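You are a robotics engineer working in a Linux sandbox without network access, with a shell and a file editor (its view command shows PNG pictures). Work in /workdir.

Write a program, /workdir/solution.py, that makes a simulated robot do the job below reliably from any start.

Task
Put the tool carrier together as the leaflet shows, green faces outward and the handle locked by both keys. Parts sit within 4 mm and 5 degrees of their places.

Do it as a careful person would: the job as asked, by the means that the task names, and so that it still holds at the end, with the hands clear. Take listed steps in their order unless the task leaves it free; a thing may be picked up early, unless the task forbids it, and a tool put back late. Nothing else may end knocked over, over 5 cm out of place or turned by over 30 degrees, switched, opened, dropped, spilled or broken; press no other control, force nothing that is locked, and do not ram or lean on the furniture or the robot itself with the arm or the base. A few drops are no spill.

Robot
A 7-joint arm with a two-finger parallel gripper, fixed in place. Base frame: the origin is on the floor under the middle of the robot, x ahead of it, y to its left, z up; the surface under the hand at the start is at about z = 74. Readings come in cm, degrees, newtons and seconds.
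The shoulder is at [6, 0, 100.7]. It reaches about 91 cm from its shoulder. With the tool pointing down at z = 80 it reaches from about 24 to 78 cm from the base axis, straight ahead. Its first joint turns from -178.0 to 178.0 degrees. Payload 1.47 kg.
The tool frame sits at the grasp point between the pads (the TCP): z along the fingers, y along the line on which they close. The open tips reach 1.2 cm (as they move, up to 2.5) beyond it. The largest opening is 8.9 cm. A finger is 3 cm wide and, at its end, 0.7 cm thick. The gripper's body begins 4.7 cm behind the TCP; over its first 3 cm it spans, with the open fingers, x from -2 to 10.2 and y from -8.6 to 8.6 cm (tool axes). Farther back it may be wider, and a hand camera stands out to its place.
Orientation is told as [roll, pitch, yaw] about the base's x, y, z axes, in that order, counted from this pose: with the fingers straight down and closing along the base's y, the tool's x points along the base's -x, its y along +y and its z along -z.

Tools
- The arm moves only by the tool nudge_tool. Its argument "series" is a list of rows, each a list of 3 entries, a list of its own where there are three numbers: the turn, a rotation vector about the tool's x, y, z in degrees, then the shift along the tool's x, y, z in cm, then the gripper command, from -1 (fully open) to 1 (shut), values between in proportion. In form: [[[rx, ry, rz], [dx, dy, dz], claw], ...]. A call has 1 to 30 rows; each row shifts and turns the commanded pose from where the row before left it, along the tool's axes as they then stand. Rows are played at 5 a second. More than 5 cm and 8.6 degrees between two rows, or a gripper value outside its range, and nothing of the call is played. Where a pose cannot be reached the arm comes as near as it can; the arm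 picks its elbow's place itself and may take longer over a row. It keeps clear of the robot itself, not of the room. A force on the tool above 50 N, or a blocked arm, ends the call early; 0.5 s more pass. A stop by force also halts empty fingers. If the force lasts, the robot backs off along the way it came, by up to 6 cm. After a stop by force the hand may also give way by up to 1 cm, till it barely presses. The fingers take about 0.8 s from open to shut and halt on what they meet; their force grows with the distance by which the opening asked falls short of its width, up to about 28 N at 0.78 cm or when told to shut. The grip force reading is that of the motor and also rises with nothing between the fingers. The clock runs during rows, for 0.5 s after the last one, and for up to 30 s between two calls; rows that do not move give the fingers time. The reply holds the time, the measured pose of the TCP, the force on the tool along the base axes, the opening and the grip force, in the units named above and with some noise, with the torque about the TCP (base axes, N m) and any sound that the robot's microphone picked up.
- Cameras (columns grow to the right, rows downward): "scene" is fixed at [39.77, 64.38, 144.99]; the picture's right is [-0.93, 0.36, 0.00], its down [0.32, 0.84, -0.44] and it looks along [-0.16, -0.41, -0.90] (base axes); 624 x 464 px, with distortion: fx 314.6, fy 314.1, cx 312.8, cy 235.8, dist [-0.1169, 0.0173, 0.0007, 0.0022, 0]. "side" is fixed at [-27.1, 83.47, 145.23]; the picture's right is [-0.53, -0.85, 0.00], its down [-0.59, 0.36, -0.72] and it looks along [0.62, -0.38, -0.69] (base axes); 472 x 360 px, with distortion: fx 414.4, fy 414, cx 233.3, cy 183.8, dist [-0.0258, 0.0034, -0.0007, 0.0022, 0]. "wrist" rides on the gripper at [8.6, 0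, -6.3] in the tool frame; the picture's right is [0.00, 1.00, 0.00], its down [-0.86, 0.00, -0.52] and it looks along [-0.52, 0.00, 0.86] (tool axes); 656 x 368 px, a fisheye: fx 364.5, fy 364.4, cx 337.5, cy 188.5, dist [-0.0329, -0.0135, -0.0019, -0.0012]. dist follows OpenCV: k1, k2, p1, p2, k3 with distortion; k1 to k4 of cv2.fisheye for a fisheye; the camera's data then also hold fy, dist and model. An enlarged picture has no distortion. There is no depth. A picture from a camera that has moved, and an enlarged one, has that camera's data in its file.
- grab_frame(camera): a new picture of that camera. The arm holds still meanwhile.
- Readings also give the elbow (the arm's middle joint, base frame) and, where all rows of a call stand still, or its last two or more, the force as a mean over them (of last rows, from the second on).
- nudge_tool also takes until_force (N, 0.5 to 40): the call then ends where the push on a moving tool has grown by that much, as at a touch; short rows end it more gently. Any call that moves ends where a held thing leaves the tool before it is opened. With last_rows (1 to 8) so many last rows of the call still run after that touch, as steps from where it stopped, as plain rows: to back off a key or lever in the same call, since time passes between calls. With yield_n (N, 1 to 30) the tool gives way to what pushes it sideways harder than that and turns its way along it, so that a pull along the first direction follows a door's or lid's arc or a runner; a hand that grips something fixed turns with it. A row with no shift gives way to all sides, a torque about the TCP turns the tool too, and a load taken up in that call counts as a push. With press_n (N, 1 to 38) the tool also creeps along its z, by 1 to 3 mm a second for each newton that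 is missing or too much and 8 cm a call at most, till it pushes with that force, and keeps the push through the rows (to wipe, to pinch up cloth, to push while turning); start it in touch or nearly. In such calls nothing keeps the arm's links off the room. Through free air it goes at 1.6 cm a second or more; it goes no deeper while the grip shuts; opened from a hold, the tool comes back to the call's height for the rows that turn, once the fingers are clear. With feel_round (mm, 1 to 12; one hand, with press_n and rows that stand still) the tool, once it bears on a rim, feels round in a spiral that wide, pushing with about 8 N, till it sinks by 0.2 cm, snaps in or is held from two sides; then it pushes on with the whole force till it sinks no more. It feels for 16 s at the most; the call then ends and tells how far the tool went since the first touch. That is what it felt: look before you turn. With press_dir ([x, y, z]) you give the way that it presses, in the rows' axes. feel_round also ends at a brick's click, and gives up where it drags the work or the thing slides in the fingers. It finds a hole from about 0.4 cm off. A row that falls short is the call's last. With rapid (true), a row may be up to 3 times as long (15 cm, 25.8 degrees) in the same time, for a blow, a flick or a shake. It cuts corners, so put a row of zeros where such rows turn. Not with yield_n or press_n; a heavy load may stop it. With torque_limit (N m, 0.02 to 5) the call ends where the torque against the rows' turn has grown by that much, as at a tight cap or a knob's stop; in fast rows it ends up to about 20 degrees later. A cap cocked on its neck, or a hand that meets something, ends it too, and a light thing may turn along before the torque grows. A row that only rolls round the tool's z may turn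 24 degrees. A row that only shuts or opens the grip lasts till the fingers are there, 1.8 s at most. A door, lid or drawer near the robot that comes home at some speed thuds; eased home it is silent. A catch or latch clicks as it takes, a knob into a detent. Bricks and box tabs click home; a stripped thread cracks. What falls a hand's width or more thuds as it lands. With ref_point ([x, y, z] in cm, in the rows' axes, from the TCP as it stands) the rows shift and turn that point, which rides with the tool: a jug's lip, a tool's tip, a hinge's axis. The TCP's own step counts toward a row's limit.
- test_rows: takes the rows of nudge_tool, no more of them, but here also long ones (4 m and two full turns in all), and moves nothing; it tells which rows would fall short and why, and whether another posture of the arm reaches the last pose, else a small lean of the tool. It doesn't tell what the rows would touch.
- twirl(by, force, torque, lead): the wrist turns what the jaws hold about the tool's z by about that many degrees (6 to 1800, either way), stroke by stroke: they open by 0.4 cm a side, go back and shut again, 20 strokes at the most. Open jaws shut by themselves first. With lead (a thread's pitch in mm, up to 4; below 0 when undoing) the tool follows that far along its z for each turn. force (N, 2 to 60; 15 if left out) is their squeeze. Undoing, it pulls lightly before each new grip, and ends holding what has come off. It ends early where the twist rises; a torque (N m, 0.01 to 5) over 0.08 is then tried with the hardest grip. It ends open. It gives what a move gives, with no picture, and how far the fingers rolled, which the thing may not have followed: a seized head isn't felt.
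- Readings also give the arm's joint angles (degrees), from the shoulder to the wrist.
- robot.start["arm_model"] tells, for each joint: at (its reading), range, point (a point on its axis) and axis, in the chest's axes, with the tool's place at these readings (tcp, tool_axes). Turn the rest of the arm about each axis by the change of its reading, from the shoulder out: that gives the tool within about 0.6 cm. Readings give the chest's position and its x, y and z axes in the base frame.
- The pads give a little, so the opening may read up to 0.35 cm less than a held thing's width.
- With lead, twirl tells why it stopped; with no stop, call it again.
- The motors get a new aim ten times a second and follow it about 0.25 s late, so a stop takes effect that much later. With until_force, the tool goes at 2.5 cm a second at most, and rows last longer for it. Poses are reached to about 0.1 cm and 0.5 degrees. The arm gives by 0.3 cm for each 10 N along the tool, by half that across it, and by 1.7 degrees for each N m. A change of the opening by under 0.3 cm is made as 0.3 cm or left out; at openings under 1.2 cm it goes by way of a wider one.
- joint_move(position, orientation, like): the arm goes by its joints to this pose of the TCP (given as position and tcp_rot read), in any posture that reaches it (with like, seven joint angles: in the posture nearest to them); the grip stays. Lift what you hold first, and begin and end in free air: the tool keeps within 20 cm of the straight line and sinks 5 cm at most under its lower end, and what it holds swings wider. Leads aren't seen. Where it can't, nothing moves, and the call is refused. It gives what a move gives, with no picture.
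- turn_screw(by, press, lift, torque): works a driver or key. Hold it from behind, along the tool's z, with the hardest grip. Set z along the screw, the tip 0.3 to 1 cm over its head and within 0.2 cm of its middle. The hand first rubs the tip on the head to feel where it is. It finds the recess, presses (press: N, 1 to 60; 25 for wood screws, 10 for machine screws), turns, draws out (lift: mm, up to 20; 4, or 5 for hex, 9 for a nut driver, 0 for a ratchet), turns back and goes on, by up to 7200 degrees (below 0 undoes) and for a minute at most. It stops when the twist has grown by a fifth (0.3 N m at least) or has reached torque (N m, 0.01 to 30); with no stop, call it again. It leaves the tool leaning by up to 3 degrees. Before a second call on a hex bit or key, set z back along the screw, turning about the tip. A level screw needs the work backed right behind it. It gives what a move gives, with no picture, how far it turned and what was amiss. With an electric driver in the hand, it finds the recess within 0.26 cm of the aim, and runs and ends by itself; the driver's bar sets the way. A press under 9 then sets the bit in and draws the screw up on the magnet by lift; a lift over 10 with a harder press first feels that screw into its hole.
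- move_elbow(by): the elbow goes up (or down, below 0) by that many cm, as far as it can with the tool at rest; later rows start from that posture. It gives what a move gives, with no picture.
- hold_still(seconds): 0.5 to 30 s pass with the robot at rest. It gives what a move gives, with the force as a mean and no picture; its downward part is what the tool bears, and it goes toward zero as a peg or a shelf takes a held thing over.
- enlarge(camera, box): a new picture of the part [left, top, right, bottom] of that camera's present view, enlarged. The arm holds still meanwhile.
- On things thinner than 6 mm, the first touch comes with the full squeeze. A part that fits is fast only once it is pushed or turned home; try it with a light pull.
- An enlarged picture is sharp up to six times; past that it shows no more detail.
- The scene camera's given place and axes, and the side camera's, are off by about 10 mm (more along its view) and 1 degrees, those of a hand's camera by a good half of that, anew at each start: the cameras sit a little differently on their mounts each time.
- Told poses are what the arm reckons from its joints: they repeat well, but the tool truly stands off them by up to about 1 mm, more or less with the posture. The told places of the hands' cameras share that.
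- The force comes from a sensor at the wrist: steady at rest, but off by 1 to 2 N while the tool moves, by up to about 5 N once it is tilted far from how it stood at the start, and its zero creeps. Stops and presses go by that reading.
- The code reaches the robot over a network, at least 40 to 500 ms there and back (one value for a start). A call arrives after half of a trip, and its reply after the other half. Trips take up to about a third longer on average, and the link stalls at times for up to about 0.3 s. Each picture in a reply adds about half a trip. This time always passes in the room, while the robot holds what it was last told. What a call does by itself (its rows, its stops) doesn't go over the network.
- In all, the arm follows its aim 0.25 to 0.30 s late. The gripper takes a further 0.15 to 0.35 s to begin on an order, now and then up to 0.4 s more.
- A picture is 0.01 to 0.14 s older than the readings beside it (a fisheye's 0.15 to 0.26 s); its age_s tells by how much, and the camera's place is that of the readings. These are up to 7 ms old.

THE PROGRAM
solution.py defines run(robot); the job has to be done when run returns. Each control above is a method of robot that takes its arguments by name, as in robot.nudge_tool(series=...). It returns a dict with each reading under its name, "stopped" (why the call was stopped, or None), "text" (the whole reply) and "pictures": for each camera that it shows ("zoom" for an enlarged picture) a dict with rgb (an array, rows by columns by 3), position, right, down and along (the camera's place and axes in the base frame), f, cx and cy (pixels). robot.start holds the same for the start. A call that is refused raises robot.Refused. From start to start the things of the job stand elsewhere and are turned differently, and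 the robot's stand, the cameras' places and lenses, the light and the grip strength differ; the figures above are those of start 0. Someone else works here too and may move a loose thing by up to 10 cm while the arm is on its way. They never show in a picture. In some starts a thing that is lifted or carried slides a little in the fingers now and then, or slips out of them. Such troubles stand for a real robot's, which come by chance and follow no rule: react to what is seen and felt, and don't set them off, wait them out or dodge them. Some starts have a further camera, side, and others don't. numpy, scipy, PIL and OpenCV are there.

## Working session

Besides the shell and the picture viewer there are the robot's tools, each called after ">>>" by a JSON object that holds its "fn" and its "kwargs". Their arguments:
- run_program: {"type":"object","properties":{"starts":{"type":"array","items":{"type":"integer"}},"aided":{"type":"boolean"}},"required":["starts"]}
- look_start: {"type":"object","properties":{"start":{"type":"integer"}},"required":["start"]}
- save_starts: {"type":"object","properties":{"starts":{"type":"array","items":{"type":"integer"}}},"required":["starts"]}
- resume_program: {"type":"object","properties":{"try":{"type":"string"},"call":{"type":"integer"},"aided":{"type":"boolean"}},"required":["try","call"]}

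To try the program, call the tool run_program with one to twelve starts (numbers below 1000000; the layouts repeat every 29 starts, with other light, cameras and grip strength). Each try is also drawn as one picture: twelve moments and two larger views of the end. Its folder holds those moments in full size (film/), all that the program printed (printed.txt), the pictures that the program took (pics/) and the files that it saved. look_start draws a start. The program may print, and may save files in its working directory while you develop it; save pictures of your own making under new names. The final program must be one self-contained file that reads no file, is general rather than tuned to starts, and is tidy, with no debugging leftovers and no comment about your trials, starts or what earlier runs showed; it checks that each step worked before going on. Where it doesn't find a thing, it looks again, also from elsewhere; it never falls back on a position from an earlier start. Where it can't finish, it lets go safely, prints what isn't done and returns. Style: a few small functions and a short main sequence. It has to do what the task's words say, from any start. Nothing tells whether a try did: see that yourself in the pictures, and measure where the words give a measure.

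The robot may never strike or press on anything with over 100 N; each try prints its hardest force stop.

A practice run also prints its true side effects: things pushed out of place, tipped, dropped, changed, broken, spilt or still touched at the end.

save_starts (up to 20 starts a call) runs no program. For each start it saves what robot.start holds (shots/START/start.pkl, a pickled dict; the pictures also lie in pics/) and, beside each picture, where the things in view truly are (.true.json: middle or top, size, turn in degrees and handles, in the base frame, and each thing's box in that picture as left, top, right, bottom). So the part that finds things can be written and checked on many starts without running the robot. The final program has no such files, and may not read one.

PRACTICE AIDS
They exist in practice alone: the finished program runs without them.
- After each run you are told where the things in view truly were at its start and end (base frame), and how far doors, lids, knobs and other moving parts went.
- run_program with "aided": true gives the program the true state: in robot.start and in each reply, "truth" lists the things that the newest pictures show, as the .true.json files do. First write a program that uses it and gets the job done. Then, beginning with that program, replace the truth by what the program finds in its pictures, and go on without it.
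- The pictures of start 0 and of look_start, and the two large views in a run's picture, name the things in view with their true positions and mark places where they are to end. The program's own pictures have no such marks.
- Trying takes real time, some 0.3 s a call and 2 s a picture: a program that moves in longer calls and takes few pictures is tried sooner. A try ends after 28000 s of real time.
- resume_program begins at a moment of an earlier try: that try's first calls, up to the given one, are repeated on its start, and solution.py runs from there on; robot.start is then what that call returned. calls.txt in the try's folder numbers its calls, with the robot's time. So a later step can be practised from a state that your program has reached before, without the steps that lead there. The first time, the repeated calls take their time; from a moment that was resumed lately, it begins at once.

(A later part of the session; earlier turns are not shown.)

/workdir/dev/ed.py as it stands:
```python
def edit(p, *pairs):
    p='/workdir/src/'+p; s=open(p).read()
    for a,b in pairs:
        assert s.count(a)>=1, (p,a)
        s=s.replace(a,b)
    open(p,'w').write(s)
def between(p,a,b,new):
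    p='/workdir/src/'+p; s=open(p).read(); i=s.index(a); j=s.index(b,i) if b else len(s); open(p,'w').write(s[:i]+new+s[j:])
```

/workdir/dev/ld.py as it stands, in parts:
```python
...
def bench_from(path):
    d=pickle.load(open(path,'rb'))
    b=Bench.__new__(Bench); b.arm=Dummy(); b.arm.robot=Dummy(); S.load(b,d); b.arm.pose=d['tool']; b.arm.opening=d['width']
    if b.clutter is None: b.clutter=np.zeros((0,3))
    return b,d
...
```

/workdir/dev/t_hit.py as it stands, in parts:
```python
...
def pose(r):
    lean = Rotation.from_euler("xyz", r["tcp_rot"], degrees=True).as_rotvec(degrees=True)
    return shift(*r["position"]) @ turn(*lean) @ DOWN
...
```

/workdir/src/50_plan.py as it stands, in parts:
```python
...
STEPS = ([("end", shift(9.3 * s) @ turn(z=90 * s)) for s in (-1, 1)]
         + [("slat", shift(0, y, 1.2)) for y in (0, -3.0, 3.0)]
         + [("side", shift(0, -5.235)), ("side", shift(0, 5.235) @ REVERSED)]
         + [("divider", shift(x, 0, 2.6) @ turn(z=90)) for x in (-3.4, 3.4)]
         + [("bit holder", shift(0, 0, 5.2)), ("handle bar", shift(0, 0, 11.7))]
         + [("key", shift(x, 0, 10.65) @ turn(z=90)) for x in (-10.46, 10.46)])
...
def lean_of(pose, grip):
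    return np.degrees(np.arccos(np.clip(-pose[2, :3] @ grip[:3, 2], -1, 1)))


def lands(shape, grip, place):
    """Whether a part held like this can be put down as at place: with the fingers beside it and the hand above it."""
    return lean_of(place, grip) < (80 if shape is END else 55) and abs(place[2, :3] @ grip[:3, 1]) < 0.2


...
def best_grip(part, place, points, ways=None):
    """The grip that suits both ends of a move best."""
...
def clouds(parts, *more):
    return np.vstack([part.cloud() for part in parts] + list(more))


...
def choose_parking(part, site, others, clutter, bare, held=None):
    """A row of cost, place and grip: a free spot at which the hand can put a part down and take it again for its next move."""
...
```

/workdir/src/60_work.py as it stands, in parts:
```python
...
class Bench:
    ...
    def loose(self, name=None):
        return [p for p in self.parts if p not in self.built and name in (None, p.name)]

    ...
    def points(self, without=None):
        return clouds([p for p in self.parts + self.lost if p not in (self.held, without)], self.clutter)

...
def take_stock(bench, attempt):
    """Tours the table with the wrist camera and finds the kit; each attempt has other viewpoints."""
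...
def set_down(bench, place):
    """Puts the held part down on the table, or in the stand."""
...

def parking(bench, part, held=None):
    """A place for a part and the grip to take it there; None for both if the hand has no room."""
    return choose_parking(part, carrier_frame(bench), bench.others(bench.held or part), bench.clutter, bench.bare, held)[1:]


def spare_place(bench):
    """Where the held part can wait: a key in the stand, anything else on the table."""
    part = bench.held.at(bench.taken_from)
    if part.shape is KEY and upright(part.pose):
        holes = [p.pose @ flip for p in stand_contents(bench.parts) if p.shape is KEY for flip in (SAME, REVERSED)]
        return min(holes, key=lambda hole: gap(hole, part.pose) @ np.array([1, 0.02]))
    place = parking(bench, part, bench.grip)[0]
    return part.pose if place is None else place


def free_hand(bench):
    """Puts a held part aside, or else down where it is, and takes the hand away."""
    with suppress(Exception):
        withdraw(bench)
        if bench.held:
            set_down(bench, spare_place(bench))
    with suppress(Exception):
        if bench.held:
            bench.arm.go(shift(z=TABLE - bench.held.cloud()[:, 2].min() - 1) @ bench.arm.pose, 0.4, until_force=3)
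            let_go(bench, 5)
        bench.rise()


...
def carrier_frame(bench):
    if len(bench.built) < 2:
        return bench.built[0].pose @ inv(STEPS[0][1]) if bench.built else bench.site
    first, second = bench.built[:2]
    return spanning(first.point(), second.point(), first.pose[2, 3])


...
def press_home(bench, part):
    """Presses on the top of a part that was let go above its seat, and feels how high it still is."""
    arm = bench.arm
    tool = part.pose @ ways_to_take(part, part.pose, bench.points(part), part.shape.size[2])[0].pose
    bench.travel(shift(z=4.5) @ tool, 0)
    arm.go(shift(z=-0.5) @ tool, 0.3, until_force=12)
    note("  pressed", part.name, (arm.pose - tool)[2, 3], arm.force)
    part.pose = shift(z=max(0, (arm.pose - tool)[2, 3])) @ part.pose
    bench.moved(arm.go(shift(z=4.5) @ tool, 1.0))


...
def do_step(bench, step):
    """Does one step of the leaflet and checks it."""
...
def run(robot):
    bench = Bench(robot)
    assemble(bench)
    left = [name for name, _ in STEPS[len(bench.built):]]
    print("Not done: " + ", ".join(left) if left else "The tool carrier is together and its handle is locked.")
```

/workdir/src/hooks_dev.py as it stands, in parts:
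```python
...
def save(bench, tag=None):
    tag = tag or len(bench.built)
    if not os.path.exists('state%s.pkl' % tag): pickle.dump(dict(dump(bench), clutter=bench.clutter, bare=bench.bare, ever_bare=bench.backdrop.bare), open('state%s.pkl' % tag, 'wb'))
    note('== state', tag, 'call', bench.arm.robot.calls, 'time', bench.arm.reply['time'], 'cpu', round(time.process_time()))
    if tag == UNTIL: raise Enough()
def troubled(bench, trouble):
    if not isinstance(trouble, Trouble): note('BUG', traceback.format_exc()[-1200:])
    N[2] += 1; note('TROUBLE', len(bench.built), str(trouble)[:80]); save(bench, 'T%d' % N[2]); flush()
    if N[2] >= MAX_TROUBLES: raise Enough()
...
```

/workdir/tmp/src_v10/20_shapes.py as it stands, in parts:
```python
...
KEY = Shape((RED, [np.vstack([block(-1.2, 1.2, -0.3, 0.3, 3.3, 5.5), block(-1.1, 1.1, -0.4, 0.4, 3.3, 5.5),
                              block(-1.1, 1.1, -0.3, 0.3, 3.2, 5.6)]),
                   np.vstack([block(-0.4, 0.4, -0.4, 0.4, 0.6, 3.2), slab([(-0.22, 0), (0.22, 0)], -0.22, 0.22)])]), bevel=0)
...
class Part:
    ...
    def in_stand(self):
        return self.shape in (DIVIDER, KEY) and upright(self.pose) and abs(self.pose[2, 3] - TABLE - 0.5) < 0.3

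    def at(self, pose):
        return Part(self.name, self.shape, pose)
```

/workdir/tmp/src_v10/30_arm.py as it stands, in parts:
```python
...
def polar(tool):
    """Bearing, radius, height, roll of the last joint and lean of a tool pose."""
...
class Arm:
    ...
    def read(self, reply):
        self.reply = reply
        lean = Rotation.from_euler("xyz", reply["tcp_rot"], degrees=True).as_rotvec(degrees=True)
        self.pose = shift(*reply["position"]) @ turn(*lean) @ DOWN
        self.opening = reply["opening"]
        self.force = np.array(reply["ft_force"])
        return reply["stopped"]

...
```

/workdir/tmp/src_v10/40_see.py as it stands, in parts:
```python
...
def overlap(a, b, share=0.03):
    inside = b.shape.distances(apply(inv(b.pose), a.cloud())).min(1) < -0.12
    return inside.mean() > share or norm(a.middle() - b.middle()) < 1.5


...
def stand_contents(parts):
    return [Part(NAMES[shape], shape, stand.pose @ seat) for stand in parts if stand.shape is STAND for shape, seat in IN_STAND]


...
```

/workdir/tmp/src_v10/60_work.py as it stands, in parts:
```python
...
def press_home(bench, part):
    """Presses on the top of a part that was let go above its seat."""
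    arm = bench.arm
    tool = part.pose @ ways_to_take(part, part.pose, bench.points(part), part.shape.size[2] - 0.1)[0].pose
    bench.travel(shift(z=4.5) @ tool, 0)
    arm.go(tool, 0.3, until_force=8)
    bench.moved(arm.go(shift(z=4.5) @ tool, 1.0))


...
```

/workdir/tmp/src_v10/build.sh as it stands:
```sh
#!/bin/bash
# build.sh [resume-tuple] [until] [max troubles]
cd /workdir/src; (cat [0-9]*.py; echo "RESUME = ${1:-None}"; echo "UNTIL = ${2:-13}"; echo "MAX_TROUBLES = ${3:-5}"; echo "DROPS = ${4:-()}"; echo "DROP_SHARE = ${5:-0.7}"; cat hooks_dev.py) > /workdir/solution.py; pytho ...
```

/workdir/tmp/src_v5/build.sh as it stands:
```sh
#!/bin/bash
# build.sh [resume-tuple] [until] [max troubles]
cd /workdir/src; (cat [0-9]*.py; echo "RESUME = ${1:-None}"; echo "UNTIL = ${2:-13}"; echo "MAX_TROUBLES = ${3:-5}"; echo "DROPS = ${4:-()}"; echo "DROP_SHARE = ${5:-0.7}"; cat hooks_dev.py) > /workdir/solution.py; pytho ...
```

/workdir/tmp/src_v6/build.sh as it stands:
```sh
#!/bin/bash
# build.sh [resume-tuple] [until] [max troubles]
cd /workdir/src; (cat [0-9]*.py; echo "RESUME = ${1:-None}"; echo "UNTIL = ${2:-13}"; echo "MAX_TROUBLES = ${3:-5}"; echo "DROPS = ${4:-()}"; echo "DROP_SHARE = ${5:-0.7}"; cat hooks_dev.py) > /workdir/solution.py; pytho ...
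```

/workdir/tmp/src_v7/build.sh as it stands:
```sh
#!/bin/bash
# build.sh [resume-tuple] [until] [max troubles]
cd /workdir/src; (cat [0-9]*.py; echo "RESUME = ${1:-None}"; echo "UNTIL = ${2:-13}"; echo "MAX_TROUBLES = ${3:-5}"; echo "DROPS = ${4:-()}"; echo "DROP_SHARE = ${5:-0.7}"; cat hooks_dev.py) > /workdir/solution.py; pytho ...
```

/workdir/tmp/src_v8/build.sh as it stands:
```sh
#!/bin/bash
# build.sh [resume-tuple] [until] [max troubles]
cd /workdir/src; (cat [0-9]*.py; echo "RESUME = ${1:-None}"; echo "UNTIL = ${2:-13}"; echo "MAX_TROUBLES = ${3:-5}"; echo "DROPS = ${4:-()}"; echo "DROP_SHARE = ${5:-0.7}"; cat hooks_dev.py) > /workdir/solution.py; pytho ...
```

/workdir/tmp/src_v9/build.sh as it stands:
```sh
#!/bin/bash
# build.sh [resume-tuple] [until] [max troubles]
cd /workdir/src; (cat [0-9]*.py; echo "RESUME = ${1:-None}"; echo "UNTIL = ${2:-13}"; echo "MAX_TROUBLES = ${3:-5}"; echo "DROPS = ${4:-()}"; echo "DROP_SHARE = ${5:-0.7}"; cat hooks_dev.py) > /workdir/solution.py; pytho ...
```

```bash
cd /workdir; cat src/40_see.py | sed -n 300,590p; cat dev/strip.py
```

```text
def detect(shape, count, views, known, allowed):
    """Up to count parts of this shape that the views show standing on the table, apart from the known parts."""
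    rated, sure = [], []
    for pose in likely_poses(shape, views, allowed) if count else []:
        part = Part(NAMES[shape], shape, pose)
        if len(sure) == count or len(rated) > 10 * count or any(overlap(part, other, 0.15) for other in known + sure):
            continue
        near = facing_views(part, views)
        snap([part], pose, [0.8, 0.8, 0, 0, 0, 50 / shape.size.max()], near, known + sure)
        settle([([part], pose, ON_TABLE)], near, known + sure)
        rated.append((likeness(part, near, known + sure), part))
        if rated[-1][0] > 0.72 and not any(overlap(part, other) for other in known + sure):
            sure.append(part)
    note("detect", NAMES[shape], [round(r[0], 2) for r in rated])
    found = []
    for score, part in sorted(rated, key=lambda row: -row[0]):
        if score > 0.62 and len(found) < count and not any(overlap(part, other) for other in known + found):
            found.append(part)
    return found


def voxels(points):
    index = np.clip(np.rint((points - ORIGIN) / CELL), 0, np.r_[GRID.shape[:2], len(LEVELS)] - 1).astype(int)
    return index[..., 0], index[..., 1], index[..., 2]


def unexplained(views, known, odds):
    """Maps from above, level upon level, of the colours and lines that the known parts do not account for, weighted by odds."""
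    for view in views:
        for trace in (t for part in known for t in traces(part, [view], known, 0.1)):
            for pixel in np.rint(trace.pixels).astype(int):
                cv2.circle(view.clear, pixel, 4, 0, -1)
    colours, lines = np.zeros((*odds.shape, len(LEVELS), 4), np.float32), np.zeros((*odds.shape, len(LEVELS)), np.complex64)
    for k, height in enumerate(LEVELS):
        here = top_map.__wrapped__(views, height)
        colours[:, :, k], lines[:, :, k] = here[0] * odds[..., None], here[1] * odds
    for view in views:
        view.set_mount(inv(view.told) @ view.pose)
    for part in known:
        corners = voxels(apply(part.pose, part.shape.corners))
        box = np.array(list(product(*[range(min(index), max(index) + 1) for index in corners])))
        inside = tuple(box[part.shape.distances(apply(inv(part.pose), box * CELL + ORIGIN)).min(1) < -0.1].T)
        colours[inside], lines[inside] = -3, 0
    return colours, lines


def fitness(shape, poses, colours, lines):
    """For many poses at once: how well the edges lie on the lines and the skin on its colour, above the table."""
    turns, places = poses[:, :3, :3].astype(np.float32), poses[:, None, :3, 3]
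    edges, few = shape.edges[::len(shape.edges) // 90], slice(None, None, len(shape.skin) // 30 + 1)
    points, ways, skin = (v @ turns.transpose(0, 2, 1) for v in (edges[:, 0], edges[:, 1], shape.skin[few, 0]))
    in_view = np.clip(0.5 + np.maximum(turns[:, 2] @ edges[:, 2].T, turns[:, 2] @ edges[:, 3].T), 0, 1)
    doubled = (ways[..., 0] - 1j * ways[..., 1]) ** 2 * in_view
    on_lines = (lines[voxels(points + places)] * doubled).real.sum(1) / (abs(doubled).sum(1) + 10)
    in_colour = colours[(*voxels(skin + places), shape.skin_colours[few])].mean(1)
    return on_lines + 0.2 * in_colour - 0.3 * np.maximum(TABLE - 0.2 - (points + places)[..., 2].min(1), 0)


def stacked(turns, places):
    poses = np.tile(np.eye(4), (len(turns), 1, 1))
    poses[:, :3, :3], poses[:, :3, 3] = turns, places
    return poses


def best_few(shape, poses, scores, count, each):
    """The numbers of the best poses, but only so many from each patch of the table."""
    order = np.argsort(-scores)
    patches = np.floor((poses[order, :2] @ np.r_[shape.middle, 1]) / 3) @ [1, 1000]
    by_patch = np.argsort(patches, kind="stable")
    ranks = np.arange(len(order)) - np.searchsorted(patches[by_patch], patches[by_patch])
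    return order[np.sort(by_patch[ranks < each])[:count]]


def tumbled_poses(shape, colours, lines, rng, count=150000):
    """Likely poses at any tilt: an edge is laid on a line at random, and the better poses are varied step by step."""
    near_colour = ndimage.maximum_filter(colours[..., sorted(set(shape.colours))].sum(3), 3).clip(0)
    odds = (abs(lines) ** 3 * near_colour).ravel().astype(float) + 1e-12
    seeds, edges = rng.choice(len(odds), count, p=odds / odds.sum()), rng.choice(shape.edges, count)
    yaws = np.angle(lines.ravel()[seeds], True) / 2 + 180 * rng.integers(2, size=count)
    turns = Rotation.from_euler("xyz", np.c_[rng.uniform(0, 360, count), rng.normal(0, 18, count), yaws], True).as_matrix()
    turns = turns @ np.stack([edges[:, 1], edges[:, 2], np.cross(edges[:, 1], edges[:, 2])], 1)
    places = np.transpose(np.unravel_index(seeds, lines.shape)) * CELL + ORIGIN - np.einsum("nij,nj->ni", turns, edges[:, 0])
    poses = stacked(turns, places)
    scores = np.concatenate([fitness(shape, batch, colours, lines) for batch in np.array_split(poses, 30)])
    steps = np.r_[0.3 + shape.size / 15, 70 / (shape.size.sum() - shape.size)]
    for keep, size in zip(np.geomspace(3000, 500, 14).astype(int), np.geomspace(1, 0.2, 14)):
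        best = best_few(shape, poses, scores, keep, keep // 25)
        poses, scores = poses[best], scores[best]
        for moves in rng.normal(0, size, (12, len(best), 6)) * rng.integers(2, size=(12, len(best), 6)) * steps:
            moved = stacked(Rotation.from_rotvec(moves[:, 3:], True).as_matrix(), moves[:, :3] + shape.middle)
            varied = poses @ moved @ shift(*-shape.middle)
            rated = fitness(shape, varied, colours, lines)
            poses[rated > scores], scores = varied[rated > scores], np.maximum(rated, scores)
    return poses[best_few(shape, poses, scores, 70, 5)]


def laid_level(part):
    """The part in the nearest of the ways in which it can lie on the table or stand in the stand."""
    rests = [resting(part.shape, T) for T in LYING + [turn(x=-95.8)] * (part.shape is END)] + [shift(z=0.5)]
    options = [part.at(shift(z=TABLE) @ turn(z=heading(part.pose[:, 0])) @ rest) for rest in rests]
    for level in options:
        level.pose[:2, 3] += (part.middle() - level.middle())[:2]
    return min(options, key=lambda level: norm(level.cloud() - part.cloud(), axis=1).max())


def in_backdrop(part, views, backdrop):
    """Whether the edges taken for a part were there already while the kit stood complete elsewhere."""
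    return edge_share(part, facing_views(part, backdrop.views), []) > 0.7 * edge_share(part, facing_views(part, views), [])


def polished(part, views, known, backdrop):
    """A row of likeness and part, after fitting its pose with all freedom; if it then lies about level, it is laid level."""
    near = facing_views(part, views)
    settle([([part], shift(*part.middle()), np.array([1, 1, 1, 8, 8, 8.0]))], near, known, (0.5, 0.3, 0.18, 0.12))
    if part.shape in (SLAT, BAR) and part.pose[2, 2] < 0:
        part.pose = part.pose @ shift(z=part.shape.size[2]) @ turn(x=180)
    level = laid_level(part)
    if norm(level.cloud() - part.cloud(), axis=1).max() < 0.4:
        settle([([level], shift(*level.middle()), ON_TABLE)], near, known)
        part = level
    possible = part.cloud()[:, 2].min() > TABLE - 0.3 and not any(overlap(part, other) for other in known)
    score = likeness(part, near, known) * possible * (0.7 + 0.3 * backdrop.bare[voxels(part.cloud())[:2]].mean())
    return 0 if score > 0.45 and in_backdrop(part, views, backdrop) else score, part


def hunt(shape, guesses, views, known, backdrop):
    """The row of likeness and part that comes of the best guess, or of turning it round in its place."""
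    rated = sorted((polished(Part(NAMES[shape], shape, pose), views, known, backdrop) for pose in guesses), key=lambda row: -row[0])
    turns = np.r_[180 * np.eye(3), 12 * np.eye(3), -12 * np.eye(3), [[90, 0, 0], [-90, 0, 0]]]
    turns = [shift(*shape.middle) @ turn(*v) @ shift(*-shape.middle) for v in turns]
    rated += [polished(part.at(part.pose @ T), views, known, backdrop) for _, part in rated[:3] for T in turns]
    return max(rated, key=lambda row: row[0])


def overlap(a, b, share=0.03):
    inside = b.shape.distances(apply(inv(b.pose), a.cloud())).min(1) < -0.12
    return inside.mean() > share or norm(a.middle() - b.middle()) < 1.5


def matched_rays(views):
    """Pairs of views, and of directions in their cameras, that show the same spot."""
    sift, spots, pairs = cv2.SIFT_create(1500, contrastThreshold=0.02), [], []
    for view in views:
        mask = cv2.erode(view.clear.astype(np.uint8), np.ones((41, 41), np.uint8))
        points, marks = sift.detectAndCompute(cv2.cvtColor(view.rgb, cv2.COLOR_RGB2GRAY), mask)
        pixels = np.reshape([p.pt for p in points], (-1, 2)) - 0.25
        spots.append((unit(np.c_[(pixels - view.centre) / view.focus, np.ones(len(pixels))]), marks))
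    for (i, (a, marks_a)), (j, (b, marks_b)) in combinations(enumerate(spots), 2):
        if len(a) > 2 and len(b) > 2 and 5 < norm(views[i].pose[:3, 3] - views[j].pose[:3, 3]) < 55:
            pairs += [(i, j, a[m.queryIdx], b[m.trainIdx]) for m, second in cv2.BFMatcher().knnMatch(marks_a, marks_b, 2)
                      if m.distance < 0.7 * second.distance]
    return [np.array(column) for column in zip(*pairs)]


def triangulate(views, mount, i, j, a, b):
    """The spots where matched rays meet, and by what angle they miss each other."""
    poses = np.array([view.told @ mount for view in views])
    a, b = np.einsum("nij,nj->ni", poses[i, :3, :3], a), np.einsum("nij,nj->ni", poses[j, :3, :3], b)
    base, normal = poses[j, :3, 3] - poses[i, :3, 3], np.cross(a, b)
    depth = (np.cross(base, b) * normal).sum(1) / (normal ** 2).sum(1)
    miss = (base * normal).sum(1) / np.hypot(norm(np.cross(base, a), axis=1), norm(np.cross(base, b), axis=1))
    return poses[i, :3, 3] + depth[:, None] * a, np.degrees(miss)


def mount_from_spots(views):
    """How the camera sits on the hand, from spots seen twice; also those spots."""
    rays, mount = matched_rays(views), np.zeros(6)
    for scale in (1.0, 0.3, 0.08):
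        def misses(v):
            return np.r_[triangulate(views, twist(v), *rays)[1], 0.05 * v]
        mount = least_squares(misses, mount, loss="cauchy", f_scale=scale).x
    spots, miss = triangulate(views, twist(mount), *rays)
    return twist(mount), spots[abs(miss) < 0.12]


def mount_from_edges(views, parts, mount):
    """Refines the camera's seat together with the poses of the parts on the table."""
    for reach in (0.3, 0.2, 0.15, 0.12):
        size = 6 + 6 * len(parts)
        stiffness, force = np.diag(np.r_[[4.0] * 6, np.tile(ON_TABLE ** -2.0 * [1, 1, 100, 100, 100, 1], len(parts))]), np.zeros(size)
        for k, part in enumerate(parts):
            index = np.r_[:6, 6 + 6 * k:12 + 6 * k]
            for trace in traces(part, views, parts, reach):
                offset, weight = trace.nearest()
                slopes = np.c_[-trace.slopes(trace.view.pose), trace.slopes(shift(*part.middle()))]
                weighted = slopes.T * weights(trace, offset, weight)
                stiffness[np.ix_(index, index)] += weighted @ slopes
                force[index] += weighted @ offset
        moves = np.linalg.solve(stiffness, force).reshape(-1, 6)
        mount = mount @ twist(moves[0])
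        for view in views:
            view.set_mount(mount)
        for part, move in zip(parts, moves[1:]):
            displace([part], shift(*part.middle()), move)
    return mount


def surroundings(views, parts, spots):
    """Points on the things that are not of the kit, and how far each cell lies inside the bare table."""
    seen, tinted = 0, 0
    for view in views:
        for part in parts:
            view.blank(part.shape.pieces, part.pose, 0.4)
        pixels = view.pixels(np.dstack([GRID, np.full(GRID.shape[:2], TABLE)]))
        shown = sample(view.clear, pixels) > 0.99
        seen, tinted = seen + shown, tinted + shown * view.colours_at(pixels)[..., ANY]
    top_map.cache_clear()
    colours, _, count = top_map.__wrapped__(views, 1.4)
    low = ndimage.binary_opening((colours[..., ANY] > 0.6) & (count > 1), np.ones((2, 2)))
    low = GRID[low & ~ndimage.binary_erosion(low, iterations=2) & (norm(GRID - SHOULDER[:2], axis=2) < 85)]
    low = thinned(np.c_[low, np.full(len(low), TABLE + 2.0)], 0.8)
    for side in parts:
        # Light from the sides tints the table next to them.
        low = low[(SIDE.distances(apply(inv(side.pose), low)).min(1) > 4.5) | (side.shape is not SIDE)]
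    spots = thinned(spots[(spots[:, 2] > TABLE + 3) & (spots[:, 2] < TABLE + 32)], 0.7)
    spots = spots[cKDTree(clouds(parts)).query(spots)[0] > 2]
    spots = spots[cKDTree(spots).query(spots, 3)[0][:, 2] < 6]
    spread = np.array([(x, y, z) for x, y in ((2, 0), (-2, 0), (0, 2), (0, -2)) for z in range(2, -30, -2)])
    tall = (spots[:, None] + spread).reshape(-1, 3)
    tall = thinned(tall[tall[:, 2] > TABLE], 2.0)
    apart = distance_map(clouds(parts))
    bare = (tinted < 0.4 * seen) & (distance_map(tall) > 4) | (apart < 1.5)
    bare = ndimage.binary_closing(bare, np.ones((3, 3)))
    clutter = np.vstack([low[apart[voxels(low)[:2]] > 2.4], tall[apart[voxels(tall)[:2]] > 3.2], spots])
    return clutter, ndimage.distance_transform_edt(bare & (norm(GRID - SHOULDER[:2], axis=2) > 24)) * CELL


def thinned(points, spacing):
    return points[np.unique(np.floor(points / spacing), axis=0, return_index=True)[1]]


def confirmed(part, views, others, least=0.6):
    """Fits a part's pose on its level, and tells whether the views show it there."""
    near = facing_views(part, views)
    settle([([part], shift(*part.middle()), ON_TABLE)], near, others)
    note("  confirm", part.name, likeness(part, near, others))
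    return likeness(part, near, others) > least


def stand_contents(parts):
    return [Part(NAMES[shape], shape, stand.pose @ seat) for stand in parts if stand.shape is STAND for shape, seat in IN_STAND]


def missing(parts):
    return [shape for shape, count in KIT.items() for _ in range(count - sum(part.shape is shape for part in parts))]


def find_standing(views, parts):
    """Adds to the known parts those of the kit that stand on the table or in the stand."""
    least = 0.6 if parts else 0.35
    radius = norm(GRID - SHOULDER[:2], axis=2)
    allowed = (top_map(views, 0.7)[2] > 1) & (radius > 24) & (radius < 88)
    for shape in dict.fromkeys(missing(parts)):
        if shape is STAND:
            for model in (FULL_STAND, STAND):
                parts += [Part("stand", STAND, p.pose) for p in detect(model, missing(parts).count(STAND), views, parts, allowed)]
            seats = stand_contents(parts)
            parts += [p for p in seats if p.shape in missing(parts) and confirmed(p, views, parts + seats, least)]
        elif shape is not KEY:
            parts += detect(shape, missing(parts).count(shape), views, parts, allowed)


def askew_in_stand(parts):
    """Ways in which dividers and keys may have fallen back into the stand."""
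    ways = {KEY: [shift(z=1.2) @ turn(x, y) @ shift(z=-1.2) for x, y in product((-12, 0, 12), repeat=2)],
            DIVIDER: [SAME] + [shift(x * side, 0, 0.75) @ turn(y=-9 * side) for side in (-1, 1) for x in (0.6, 1.3, 2)]}
    return [part.at(part.pose @ way) for part in stand_contents(parts) for way in ways[part.shape]]


def find_fallen(views, parts, lost, backdrop):
    """Adds the parts that are still missing, however they lie, the plainest first; most likely they are near the lost ones."""
    rng = np.random.default_rng(int(views[0].rgb.sum()))
    odds = np.where(backdrop.bare, 1, 0.4) * (0.5 + 0.5 * ramp(distance_map(clouds(lost, SHOULDER[None])), 35, 12))
    while shapes := [shape for shape in dict.fromkeys(missing(parts)) if shape is not STAND]:
        maps, guesses = unexplained(views, parts, odds), lost + askew_in_stand(parts)
        rated = [hunt(shape, [*tumbled_poses(shape, *maps, rng), *(p.pose for p in guesses if p.shape is shape)], views, parts, backdrop)
                 for shape in shapes]
        note("hunt", [(part.name, round(score, 2)) for score, part in rated])
        top, count = max(score for score, _ in rated), len(parts)
        for score, part in sorted(rated, key=lambda row: -row[0]):
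            if score >= max(0.55, min(top, 0.72)) and not any(overlap(part, other) for other in parts[count:]):
                parts.append(part)
        if len(parts) == count:
            return


def turned_right(part, views, others, backdrop):
    """A part that seems to stand may be upside down, or on its side."""
    return hunt(part.shape, [part.pose], views, others, backdrop)[1] if part.shape in (SIDE, DIVIDER, HOLDER, BAR) else part
"""Makes the final program from the sources: no notes, no development lines."""
import ast,glob,re,sys
src=''.join(open(f).read() for f in sorted(glob.glob('/workdir/src/[0-9]*.py')) if '15_note' not in f)
lines=src.split('\n'); drop=set()
for node in ast.walk(ast.parse(src)):
    if isinstance(node,ast.Expr) and isinstance(node.value,ast.Call) and getattr(node.value.func,'id','') in ('note','snapshot'):
        drop|=set(range(node.lineno-1,node.end_lineno))
out='\n'.join(l for k,l in enumerate(lines) if k not in drop and not l.endswith('# dev'))
out=re.sub(r'\n( +)(\w+) = (.*)\n\1return \2\n',r'\n\1return \3\n',out)
out=out.replace('    stopped = bench.arm.play([pivot','    bench.arm.play([pivot').rstrip()+'\n'
open(sys.argv[1] if sys.argv[1:] else '/workdir/solution.py','w').write(out); compile(out,'s','exec')
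print(out.count('\n'),'lines; longest',max(map(len,out.split('\n'))))
```

```bash
cd /workdir; cp -r src tmp/src_v11; cd dev; python3 - <<'E'
from ed import *
f='../src/60_work.py'
between(f,'def parking(bench','def free_hand(bench',
'''def parking(bench, part, held=None):
    """A place for a part and the grip to take it there; None for both if the hand has no room. Keys go back to the stand."""
    others = bench.others(bench.held or part)
    holes = [p for p in stand_contents(bench.parts) if p.shape is part.shape is KEY and (held or not part.in_stand())]
    for hole in (p.pose for p in holes if not any(overlap(p, other) for other in others)):
        ways = [held._replace(cost=0)] * int(lands(KEY, held.pose, hole)) if held else None
        grip = best_grip(part, hole, clouds(others, bench.clutter), ways)
        if grip.cost < 10:
            return hole @ grip.flip, grip
    return choose_parking(part, carrier_frame(bench), others, bench.clutter, bench.bare, held)[1:]


''')
edit(f,('''            set_down(bench, spare_place(bench))
''','''            place = parking(bench, bench.held.at(bench.taken_from), bench.grip)[0]
            set_down(bench, bench.taken_from if place is None else place)
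'''),
('bench.points(part), part.shape.size[2])[0].pose','bench.points(part), part.shape.size[2] - 0.1)[0].pose'))
E
cd ..; sed -n '/^def parking/,/^def push(/p' src/60_work.py; bash src/build.sh; cd dev; cat > t_key2.py <<'E'
from ld import *
for st in ('T3','T4'):
    b,d=bench_from('../runs/058_start63/state%s.pkl'%st)
    for key in b.loose('key'):
        print(st,key.pose[:3,3],key.pose[2,:3], b.held and b.held.name)
        place,grip=parking(b,key)
        print(place, grip and (grip.cost,grip.opening,lean_of(key.pose,grip.pose),lean_of(place,grip.pose), polar(key.pose@grip.pose), polar(place@grip.pose)))
E
python3 t_key2.py; grep -n "TROUBLE\|== state\|pick\|STOCK" ../runs/058_start63/log.txt | head -60
```

```text
def parking(bench, part, held=None):
    """A place for a part and the grip to take it there; None for both if the hand has no room. Keys go back to the stand."""
    others = bench.others(bench.held or part)
    holes = [p for p in stand_contents(bench.parts) if p.shape is part.shape is KEY and (held or not part.in_stand())]
    for hole in (p.pose for p in holes if not any(overlap(p, other) for other in others)):
        ways = [held._replace(cost=0)] * int(lands(KEY, held.pose, hole)) if held else None
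        grip = best_grip(part, hole, clouds(others, bench.clutter), ways)
        if grip.cost < 10:
            return hole @ grip.flip, grip
    return choose_parking(part, carrier_frame(bench), others, bench.clutter, bench.bare, held)[1:]


def free_hand(bench):
    """Puts a held part aside, or else down where it is, and takes the hand away."""
    with suppress(Exception):
        withdraw(bench)
        if bench.held:
            place = parking(bench, bench.held.at(bench.taken_from), bench.grip)[0]
            set_down(bench, bench.taken_from if place is None else place)
    with suppress(Exception):
        if bench.held:
            bench.arm.go(shift(z=TABLE - bench.held.cloud()[:, 2].min() - 1) @ bench.arm.pose, 0.4, until_force=3)
            let_go(bench, 5)
        bench.rise()


def push(bench, part):
T3 [33.53 30.1  74.5 ] [0. 0. 1.] None
[[-0.64  0.   -0.77 40.09]
 [-0.77 -0.    0.64 36.68]
 [ 0.    1.    0.   74.4 ]
 [ 0.    0.    0.    1.  ]] (np.float64(1.167112609266454), np.float64(4.4), np.float64(37.998761577547725), np.float64(51.99999999999998), array([47.76, 43.33, 79.66,  3.35, -2.23, 37.93]), array([ 53.01,  50.06,  76.94, -92.71, -51.94,   2.45]))
T4 [36.26 37.58 75.2 ] [1. 0. 0.] None
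[[ 0.79  0.62 -0.   30.53]
 [-0.62  0.79  0.   26.33]
 [ 0.   -0.    1.   74.47]
 [ 0.    0.    0.    1.  ]] (np.float64(0.8187323607358877), np.float64(2.8), np.float64(51.999999999999986), np.float64(37.95830049179537), array([  55.71,   51.55,   76.94, -132.01,  -38.64,   34.8 ]), array([ 44.28,  36.18,  79.63, -82.3 ,  37.61,   5.1 ]))
19:== state 0 call 38 time 78.20 cpu 13
24:pick slat 0.00 [4.18 0.   3.04] [-0.  0.  1.] 5.00 0 [ 43.54  61.94  77.04 -76.9   10.71   2.49]
34:TROUBLE 0 the slat slipped out of the fingers
35:== state T1 call 47 time 119.00 cpu 18
58:== state 0 call 87 time 202.80 cpu 25
62:pick end 0.00 [ 0.    0.   13.53] [-0. -0.  1.] 3.40 0 [ 30.09  59.58  87.49 -75.04  -0.    -0.  ]
81:== state 1 call 106 time 252.20 cpu 29
82:pick end 0.00 [ 0.    0.   13.53] [-0.  0.  1.] 3.40 0 [ 64.51  55.95  87.52 -14.27  -0.03   0.  ]
104:== state 2 call 126 time 291.90 cpu 30
106:pick slat 0.12 [4.18 0.   3.04] [-0.  0.  1.] 5.00 0 [  58.16   59.89   77.05 -114.77    9.99   -4.61]
129:TROUBLE 2 the slat did not go in
130:== state T2 call 145 time 337.60 cpu 31
167:== state 2 call 198 time 455.10 cpu 37
169:pick slat 0.12 [-4.18  0.    3.04] [ 0. -0.  1.] 5.00 0 [28.85 36.62 77.03 42.17 -7.39  8.15]
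196:== state 3 call 221 time 508.20 cpu 38
197:pick slat 0.63 [-4.18  0.    3.49] [ 0. -0.  1.] 5.00 0 [ 6.47 43.98 77.49 34.49 -6.23  9.06]
226:== state 4 call 246 time 564.90 cpu 39
227:pick slat 1.05 [4.18 0.   3.49] [-0. -0.  1.] 3.90 0 [56.54 50.42 77.5  11.03 -2.1  10.8 ]
257:== state 5 call 270 time 619.00 cpu 40
285:pick side 0.21 [0.   0.   5.68] [0. 0. 1.] 3.20 0 [ 71.89  61.05  79.64 129.86  -0.    -0.02]
329:== state 6 call 325 time 758.00 cpu 44
342:pick side 0.31 [ 5.06 -0.    5.91] [-0.  0.  1.] 3.20 0 [ 88.37  51.58  79.87 139.85   6.42   7.66]
383:== state 7 call 368 time 877.50 cpu 47
384:pick divider 1.59 [-3.06  0.    4.58] [ 0. -0.  1.] 2.80 0 [  64.05   41.55   79.08 -102.02  -24.46    5.21]
427:== state 8 call 400 time 957.40 cpu 49
428:pick divider 1.50 [-3.06  0.    4.58] [ 0. -0.  1.] 2.80 0 [  65.79   36.85   79.07 -103.42  -24.32    5.81]
472:== state 9 call 432 time 1037.40 cpu 52
473:pick bit holder 0.01 [0.94 0.   3.  ] [-0. -0.  1.] 4.40 0 [  46.87   52.13   77.01 -110.24   -9.39    3.46]
518:== state 10 call 461 time 1107.20 cpu 55
519:pick handle bar 0.42 [-4.33  0.    3.18] [0. 0. 1.] 3.80 0 [ 84.2   63.85  77.15 -35.04 -22.97 -32.75]
595:== state 11 call 510 time 1220.20 cpu 60
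596:pick key 0.94 [0.35 0.   7.2 ] [0. 0. 1.] 1.70 0 [46.52 35.96 81.7  95.28  7.96  0.73]
610:TROUBLE 11 the key slipped out of the fingers
611:== state T3 call 519 time 1240.60 cpu 61
630:  STOCK key [27.05 30.14 76.95] [1.   0.01 0.  ] err 0.00 tilt 89.87 89.87
631:  STOCK key [34.05 30.24 77.15] [-0.12 -0.25  0.96] err 0.00 tilt 16.03 16.03
646:== state 11 call 582 time 1408.60 cpu 100
647:pick key 0.83 [0.35 0.   7.2 ] [-0.12 -0.25  0.96] 2.80 0 [46.11 42.42 81.34 94.87 13.44 15.8 ]
688:== state 12 call 608 time 1467.90 cpu 103
690:pick key 1.05 [1.8  0.   4.65] [1.   0.01 0.  ] 2.80 0 [54.97 38.61 78.75 -2.88  0.1  14.88]
711:pick key 0.00 [1.48 0.   4.4 ] [1. 0. 0.] 2.80 0 [ 55.29  48.53  76.68 -91.89   0.    -0.  ]
731:pick key 0.00 [1.48 0.   4.4 ] [1. 0. 0.] 2.80 0 [  55.08   51.04   76.68 -131.38    0.     -0.  ]
751:pick key 0.00 [1.48 0.   4.4 ] [1. 0. 0.] 2.80 0 [  55.08   51.04   76.68 -131.38    0.     -0.  ]
771:pick key 0.00 [1.48 0.   4.4 ] [1. 0. 0.] 2.80 0 [  55.08   51.04   76.68 -131.38    0.     -0.  ]
791:pick key 0.00 [1.48 0.   4.4 ] [1. 0. 0.] 2.80 0 [  55.08   51.04   76.68 -131.38    0.     -0.  ]
811:pick key 0.00 [1.48 0.   4.4 ] [1. 0. 0.] 2.80 0 [  55.08   51.04   76.68 -131.38    0.     -0.  ]
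831:pick key 0.00 [1.48 0.   4.4 ] [1. 0. 0.] 2.80 0 [  55.08   51.04   76.68 -131.38    0.     -0.  ]
851:pick key 0.00 [1.48 0.   4.4 ] [1. 0. 0.] 2.80 0 [  55.08   51.04   76.68 -131.38    0.     -0.  ]
871:pick key 0.00 [1.48 0.   4.4 ] [1. 0. 0.] 2.80 0 [  55.08   51.04   76.68 -131.38    0.     -0.  ]
890:TROUBLE 12 the key cannot be got at
891:== state T4 call 800 time 1823.70 cpu 135
903:  STOCK key [35.72 40.35 75.2 ] [ 1. -0. -0.] err 0.00 tilt 90.00 90.00
918:== state 12 call 844 time 1923.20 cpu 143
920:pick key 0.00 [1.48 0.   4.4 ] [ 1. -0. -0.] 2.80 0 [  55.     51.16   76.69 -131.2     0.      0.  ]
940:pick key 0.00 [1.48 0.   4.4 ] [1. 0. 0.] 2.80 0 [  55.08   51.04   76.68 -131.38    0.     -0.  ]
960:pick key 0.00 [1.48 0.   4.4 ] [1. 0. 0.] 2.80 0 [  55.08   51.04   76.68 -131.38    0.     -0.  ]
979:pick key 0.00 [1.48 0.   4.4 ] [1. 0. 0.] 2.80 0 [  55.08   51.04   76.68 -131.38    0.     -0.  ]
999:pick key 0.00 [1.48 0.   4.4 ] [1. 0. 0.] 2.80 0 [  55.08   51.04   76.68 -131.38    0.     -0.  ]
1019:pick key 0.00 [1.48 0.   4.4 ] [1. 0. 0.] 2.80 0 [  55.08   51.04   76.68 -131.38    0.     -0.  ]
1039:pick key 0.00 [1.48 0.   4.4 ] [1. 0. 0.] 2.80 0 [  55.08   51.04   76.68 -131.38    0.     -0.  ]
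```

```bash
cd /workdir; bash src/build.sh "('058_start63','T3')" 13 4
```

```text
(no output)
```

>>> {"fn": "resume_program", "kwargs": {"try": "058_start63", "call": 519}}

```text
start 63: the program ran to its end; ended at 1547 s after 126 calls; force stops 0; side effects: none; picture: runs/059_start63/film.png
truly, at the start (base frame, cm): carrier end middle [30.6, 50.0, 81.5], turned -40.0 degrees; carrier end middle [56.9, 29.3, 81.5], turned -135.0 degrees; floor slat middle [54.2, 40.4, 74.7], turned -33.0 degrees; floor slat middle [39.3, 21.6, 74.7], turned 71.0 degrees; floor slat middle [52.7, 7.7, 74.7], turned -139.0 degrees; carrier side middle [24.9, 58.0, 77.2], turned 22.0 degrees; carrier divider middle [23.5, 31.7, 76.4], turned 52.0 degrees; handle key middle [30.4, 26.3, 77.3], turned 52.0 degrees; carrier side middle [10.7, 55.3, 77.2], turned -132.0 degrees; carrier divider middle [26.4, 35.5, 76.4], turned 52.0 degrees; handle key middle [33.4, 30.1, 77.3], turned 52.0 degrees; bit holder middle [42.0, 37.2, 74.8], turned -64.0 degrees; handle bar middle [15.2, 66.7, 75.1], turned 49.0 degrees; walnut rail middle [61.0, 5.1, 74.9], turned 44.0 degrees
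truly, at the end (base frame, cm): carrier end middle [55.6, 33.7, 81.5], turned -43.0 degrees; carrier end middle [68.1, 21.9, 81.5], turned 137.0 degrees; floor slat middle [59.9, 25.7, 75.9], turned -43.0 degrees; floor slat middle [61.9, 27.8, 75.9], turned -43.0 degrees; floor slat middle [64.0, 30.0, 75.9], turned -43.0 degrees; carrier side middle [65.4, 31.6, 77.2], turned 137.0 degrees; carrier divider middle [59.4, 30.1, 78.5], turned 137.0 degrees; handle key middle [54.3, 35.0, 87.5], turned 137.0 degrees; carrier side middle [58.2, 24.0, 77.2], turned -43.0 degrees; carrier divider middle [64.3, 25.5, 78.5], turned 137.0 degrees; handle key middle [69.5, 20.7, 87.5], turned -43.0 degrees; bit holder middle [61.8, 27.8, 80.0], turned -43.0 degrees; handle bar middle [61.9, 27.8, 86.8], turned -43.0 degrees; soccer ball middle [81.6, 37.5, 84.2], turned -64.0 degrees; walnut rail middle [61.0, 5.1, 74.9], turned 44.0 degrees; walnut rail middle [77.9, 10.7, 74.9], turned -44.0 degrees
The tool carrier is together and its handle is locked.
```

```bash
cd /workdir; grep -v "   go\|refit\|   also" runs/059_start63/log.txt | sed -n '20,140p' | cut -c1-190
```

```text
  there key 0.79 #3
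  grip 0.79 0.80 [ 0.2 -0.9  0.8]
  measure 0.69 [-0.09  0.05  0.    0.01  0.22 -0.  ] carrier [-0.03  0.04 -0.01  0.01 -0.01  0.05] #4
  lower [-0.05  0.01 -0.01  0.01  0.1   0.07] [ 0.2 -0.3  0.3]
  measure 0.64 [-0.11  0.05 -0.    0.01  0.23 -0.  ] carrier [ 0.01 -0.02 -0.    0.01 -0.01  0.03] #5
  lower [ 0.02  0.04 -0.03 -0.09  0.01  0.05] [ 0.1 -0.7  1.1]
  inspect key 0.77 moved [-0.04  0.02  0.01 -0.3  -0.37 -0.21] off [-0.01  0.04  0.   -0.3  -0.37 -0.25] #6
== state 12 call 600 time 1450.50 cpu 43
pick key 1.74 [-1.9   0.    4.99] [-1.    0.    0.02] 2.80 0 [54.88 38.93 78.9  -2.65  1.98 37.03]
  sight key [-0.01 -0.03 -0.32 -0.4   0.    0.01]
  there key 0.64 #7
  there key 0.73 #8
  grip 0.79 0.80 [ 0.6 -0.4  0.7]
  measure 0.58 [ 0.01 -0.    0.    0.    0.14  0.  ] carrier [ 0.01 -0.04  0.   -0.    0.    0.25] #9
  lower [ 0.    0.    0.01 -0.17 -0.02  0.13] [ 0.1 -0.4  0.3]
pick key 0.79 [0.   0.   7.01] [ 0. -0.  1.] 2.80 0 [47.04 36.01 81.47 94.99 -0.03  0.01]
  sight key [-0.05  0.14 -0.01  0.14 -0.06  0.39]
  there key 0.67 #10
  there key 0.80 #11
  grip 0.79 0.80 [ 0.4 -0.5  0.7]
  measure 0.74 [-0.16  0.07 -0.02  0.01  0.08 -0.  ] carrier [-0.02  0.07 -0.01  0.02  0.01 -0.31] #12
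  lower [-0.1  -0.01 -0.04  0.01  0.19  0.13] [ 0.3 -0.7  0.6]
  measure 0.73 [-0.15  0.07 -0.02  0.01  0.11 -0.  ] carrier [-0.   -0.   -0.01  0.01  0.    0.03] #13
   STOP 632 stopped in row 18: the force on the tool changed by as much as was asked; the commanded po
  lower [-0.01 -0.02  1.21  0.01  0.22  0.09] [ 0.4 -0.3  1. ]
  wriggle [-0.03 -0.04  1.01 -0.09  0.22  0.09] [0.  0.  0.5]
  lower [-0.01 -0.01  0.06 -0.09  0.22  0.09] [ 0.1 -0.2  0.9]
  unwind [58.3, 43.9, -57.2, 64.4, 32.6, 78.9, 18.0] ((0.030893349635409503), (0.1238870970048291))
   elbow [27.8, 39.1, -3.5, 41.7, -3.4, 90.8, 33.6] [ 66.45  27.11 110.05]
  inspect key 0.67 moved [-0.05 -0.01 -0.   -0.02 -0.14  0.46] off [-0.    0.01 -0.01 -0.02 -0.14  0.71] #14
```

```bash
cd /workdir; for d in runs/04[5-9]_* runs/05*; do [ -f $d/log.txt ] && echo "$d $(grep TROUBLE $d/log.txt | awk '{printf "%s ",$2}') | $(tail -1 $d/printed.txt | cut -c1-30)"; done | awk '{ if (NF>9 || $0 !~ /together/) print }'; grep -h TROUBLE runs/05*/log.txt | cut -d' ' -f3- | sort | uniq -c | sort -rn
```

```text
runs/045_start18 0 0 5 6 7 7 7 7 7 7 7 7 7 7 7 7  | Step 8: the divider is in the 
runs/045_start20 0 0 5 7 7 7 7 7 7 7 8 8 8 8 8 8  | Step 9: the divider had to be 
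runs/045_start5 0 0 0 0 0 0 0 0 0 0 0 0 0 0 0 0  | Step 1: the end slipped out of
runs/045_start9 0 2 4 5 7 8 8 8 8 8 8 8 8 8 8 8  | Step 9: the divider had to be 
runs/046_start5 0  | Step 1: the end slipped out of
runs/047_start24  | 
runs/047_start25  | 
runs/047_start26  | Not done: end, end, slat, slat
runs/047_start27  | 
runs/048_start10 0 0 7 8 10  | The tool carrier is together a
runs/048_start18 1 1 3 7 9 10 10 10 10 10 10 10 10 10  | Step 11: the arm did not get t
runs/048_start20 7 9 9 9 9 10 10 10 10 10 10 10 10 10  | Step 11: the arm did not get t
runs/048_start6 7 7 9 10 11  | The tool carrier is together a
runs/051_start29 3 4  | The tool carrier is together a
runs/051_start31 1 4  | The tool carrier is together a
runs/053_start38 4 11  | The tool carrier is together a
runs/054_start39 4 4  | The tool carrier is together a
runs/054_start41 0 9 10 10  | The tool carrier is together a
runs/054_start43 5 5 5 4 2 2 2 2 2 2 2 2  | Step 3: the slat is in the way
runs/055_start48 0 0 6  | The tool carrier is together a
runs/056_start53 0 9  | The tool carrier is together a
runs/057_start59 0 0 2 9 12  | The tool carrier is together a
runs/057_start60 4 3 3 10  | The tool carrier is together a
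runs/057_start61 2 8  | The tool carrier is together a
runs/057_start62 3 6  | The tool carrier is together a
runs/058_start63 0 2 11 12 12 12 12 12 12 12 12 12  | Step 13: the key cannot be got
     11 the slat slipped out of the fingers
      9 the key cannot be got at
      8 the slat is not where it was
      5 the slat is in the way of the fingers
      5 the slat had to be pushed free
      3 the side slipped out of the fingers
      3 the key slipped out of the fingers
      3 the end slipped out of the fingers
      2 the slat did not go in
      2 the handle bar slipped out of the fingers
      2 the bit holder slipped out of the fingers
      1 the slat does not sit in its place
      1 the side is not where it was
      1 the handle bar is not where it was
      1 the handle bar has slid in the fingers
      1 the handle bar catches in a hole
      1 the end did not come down
      1 the divider slipped out of the fingers
      1 the bit holder did not go in
      1 stopped in row 25: the force on the tool passed its limit at 70 N (the readings 
```

```bash
cd /workdir/dev; python3 - <<'E'
from ed import *
f='../src/60_work.py'
between(f,'PATIENCE = 20','def run(robot):',
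'''# How often one step may go wrong before the job is given up.
PATIENCE = 6


def assemble(bench):
    """Goes through the leaflet; whatever goes wrong, it frees the hand, takes stock anew and carries on."""
    setbacks = np.zeros(len(STEPS) + 1, int)
    while setbacks.max() < PATIENCE:
        try:
            take_stock(bench, setbacks.sum())
            while len(bench.built) < len(STEPS):
                save(bench)  # dev
                do_step(bench, len(bench.built))
            return
        except Exception as trouble:
            print(f"Step {len(bench.built) + 1}: {trouble}.")
            setbacks[len(bench.built)] += 1
            troubled(bench, trouble)  # dev
            free_hand(bench)


''')
E
cd ..; bash src/build.sh None 13 9; python3 dev/strip.py tmp/final.py; python3 - <<'E'
import ast,collections
src=open('/workdir/tmp/final.py').read(); t=ast.parse(src)
# unused locals and globals
names=collections.Counter(n.id for n in ast.walk(t) if isinstance(n,ast.Name) and isinstance(n.ctx,ast.Load))
attrs=collections.Counter(n.attr for n in ast.walk(t) if isinstance(n,ast.Attribute) and isinstance(n.ctx,ast.Load))
for n in t.body:
    if isinstance(n,(ast.FunctionDef,ast.ClassDef)) and not names[n.name]: print('unused def',n.name)
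    if isinstance(n,(ast.Import,ast.ImportFrom)):
        for a in n.names:
            if not names[a.asname or a.name]: print('unused import',a.name)
    if isinstance(n,ast.Assign):
        for x in ast.walk(n):
            if isinstance(x,ast.Name) and isinstance(x.ctx,ast.Store) and not names[x.id]: print('unused global',x.id)
    if isinstance(n,ast.ClassDef):
        for m in n.body:
            if isinstance(m,ast.FunctionDef) and not attrs[m.name] and m.name!='__init__': print('unused method',m.name)
for x in ast.walk(t):
    if isinstance(x,ast.Attribute) and isinstance(x.ctx,ast.Store) and not attrs[x.attr]: print('unused attr',x.attr)
for f in ast.walk(t):
    if isinstance(f,ast.FunctionDef):
        loads={n.id for n in ast.walk(f) if isinstance(n,ast.Name) and isinstance(n.ctx,ast.Load)}
        st={n.id for n in ast.walk(f) if isinstance(n,ast.Name) and isinstance(n.ctx,ast.Store)}|{a.arg for a in f.args.args}
        u=st-loads-{'_','self'}
        if u: print(f.name,'unused',u)
import builtins
defined={n.id for n in ast.walk(t) if isinstance(n,ast.Name) and isinstance(n.ctx,ast.Store)}|{n.name for n in ast.walk(t) if isinstance(n,(ast.FunctionDef,ast.ClassDef))}|{a.arg for n in ast.walk(t) if isinstance(n,ast.arguments) for a in n.args+n.kwonlyargs+[x for x in (n.vararg,n.kwarg) if x]}|{a.asname or a.name for n in ast.walk(t) if isinstance(n,(ast.Import,ast.ImportFrom)) for a in n.names}|{n.name for n in ast.walk(t) if isinstance(n,ast.ExceptHandler)}
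print('undefined',[n for n in names if n not in defined and not hasattr(builtins,n)])
print(sum(isinstance(n,ast.FunctionDef) for n in ast.walk(t)),'functions; longest',sorted(((n.end_lineno-n.lineno+1,n.name) for n in ast.walk(t) if isinstance(n,ast.FunctionDef)),reverse=True)[:10])
E
awk 'length>130{print FILENAME": "FNR": "length}' tmp/final.py
```

```text
2035 lines; longest 160
unused def wrap
unused global _
unused def run
unused attr part
undefined []
191 functions; longest [(31, '__init__'), (29, 'take_stock'), (28, 'surroundings'), (27, 'feed_bar'), (23, 'true_end'), (23, 'choose_parking'), (21, 'tumbled_poses'), (21, 'drop_in'), (20, 'mount_from_edges'), (19, 'likely_poses')]
tmp/final.py: 813: 132
tmp/final.py: 865: 134
tmp/final.py: 960: 137
tmp/final.py: 1289: 160
tmp/final.py: 1329: 135
tmp/final.py: 1565: 132
tmp/final.py: 1622: 131
tmp/final.py: 1923: 132
tmp/final.py: 1976: 131
```

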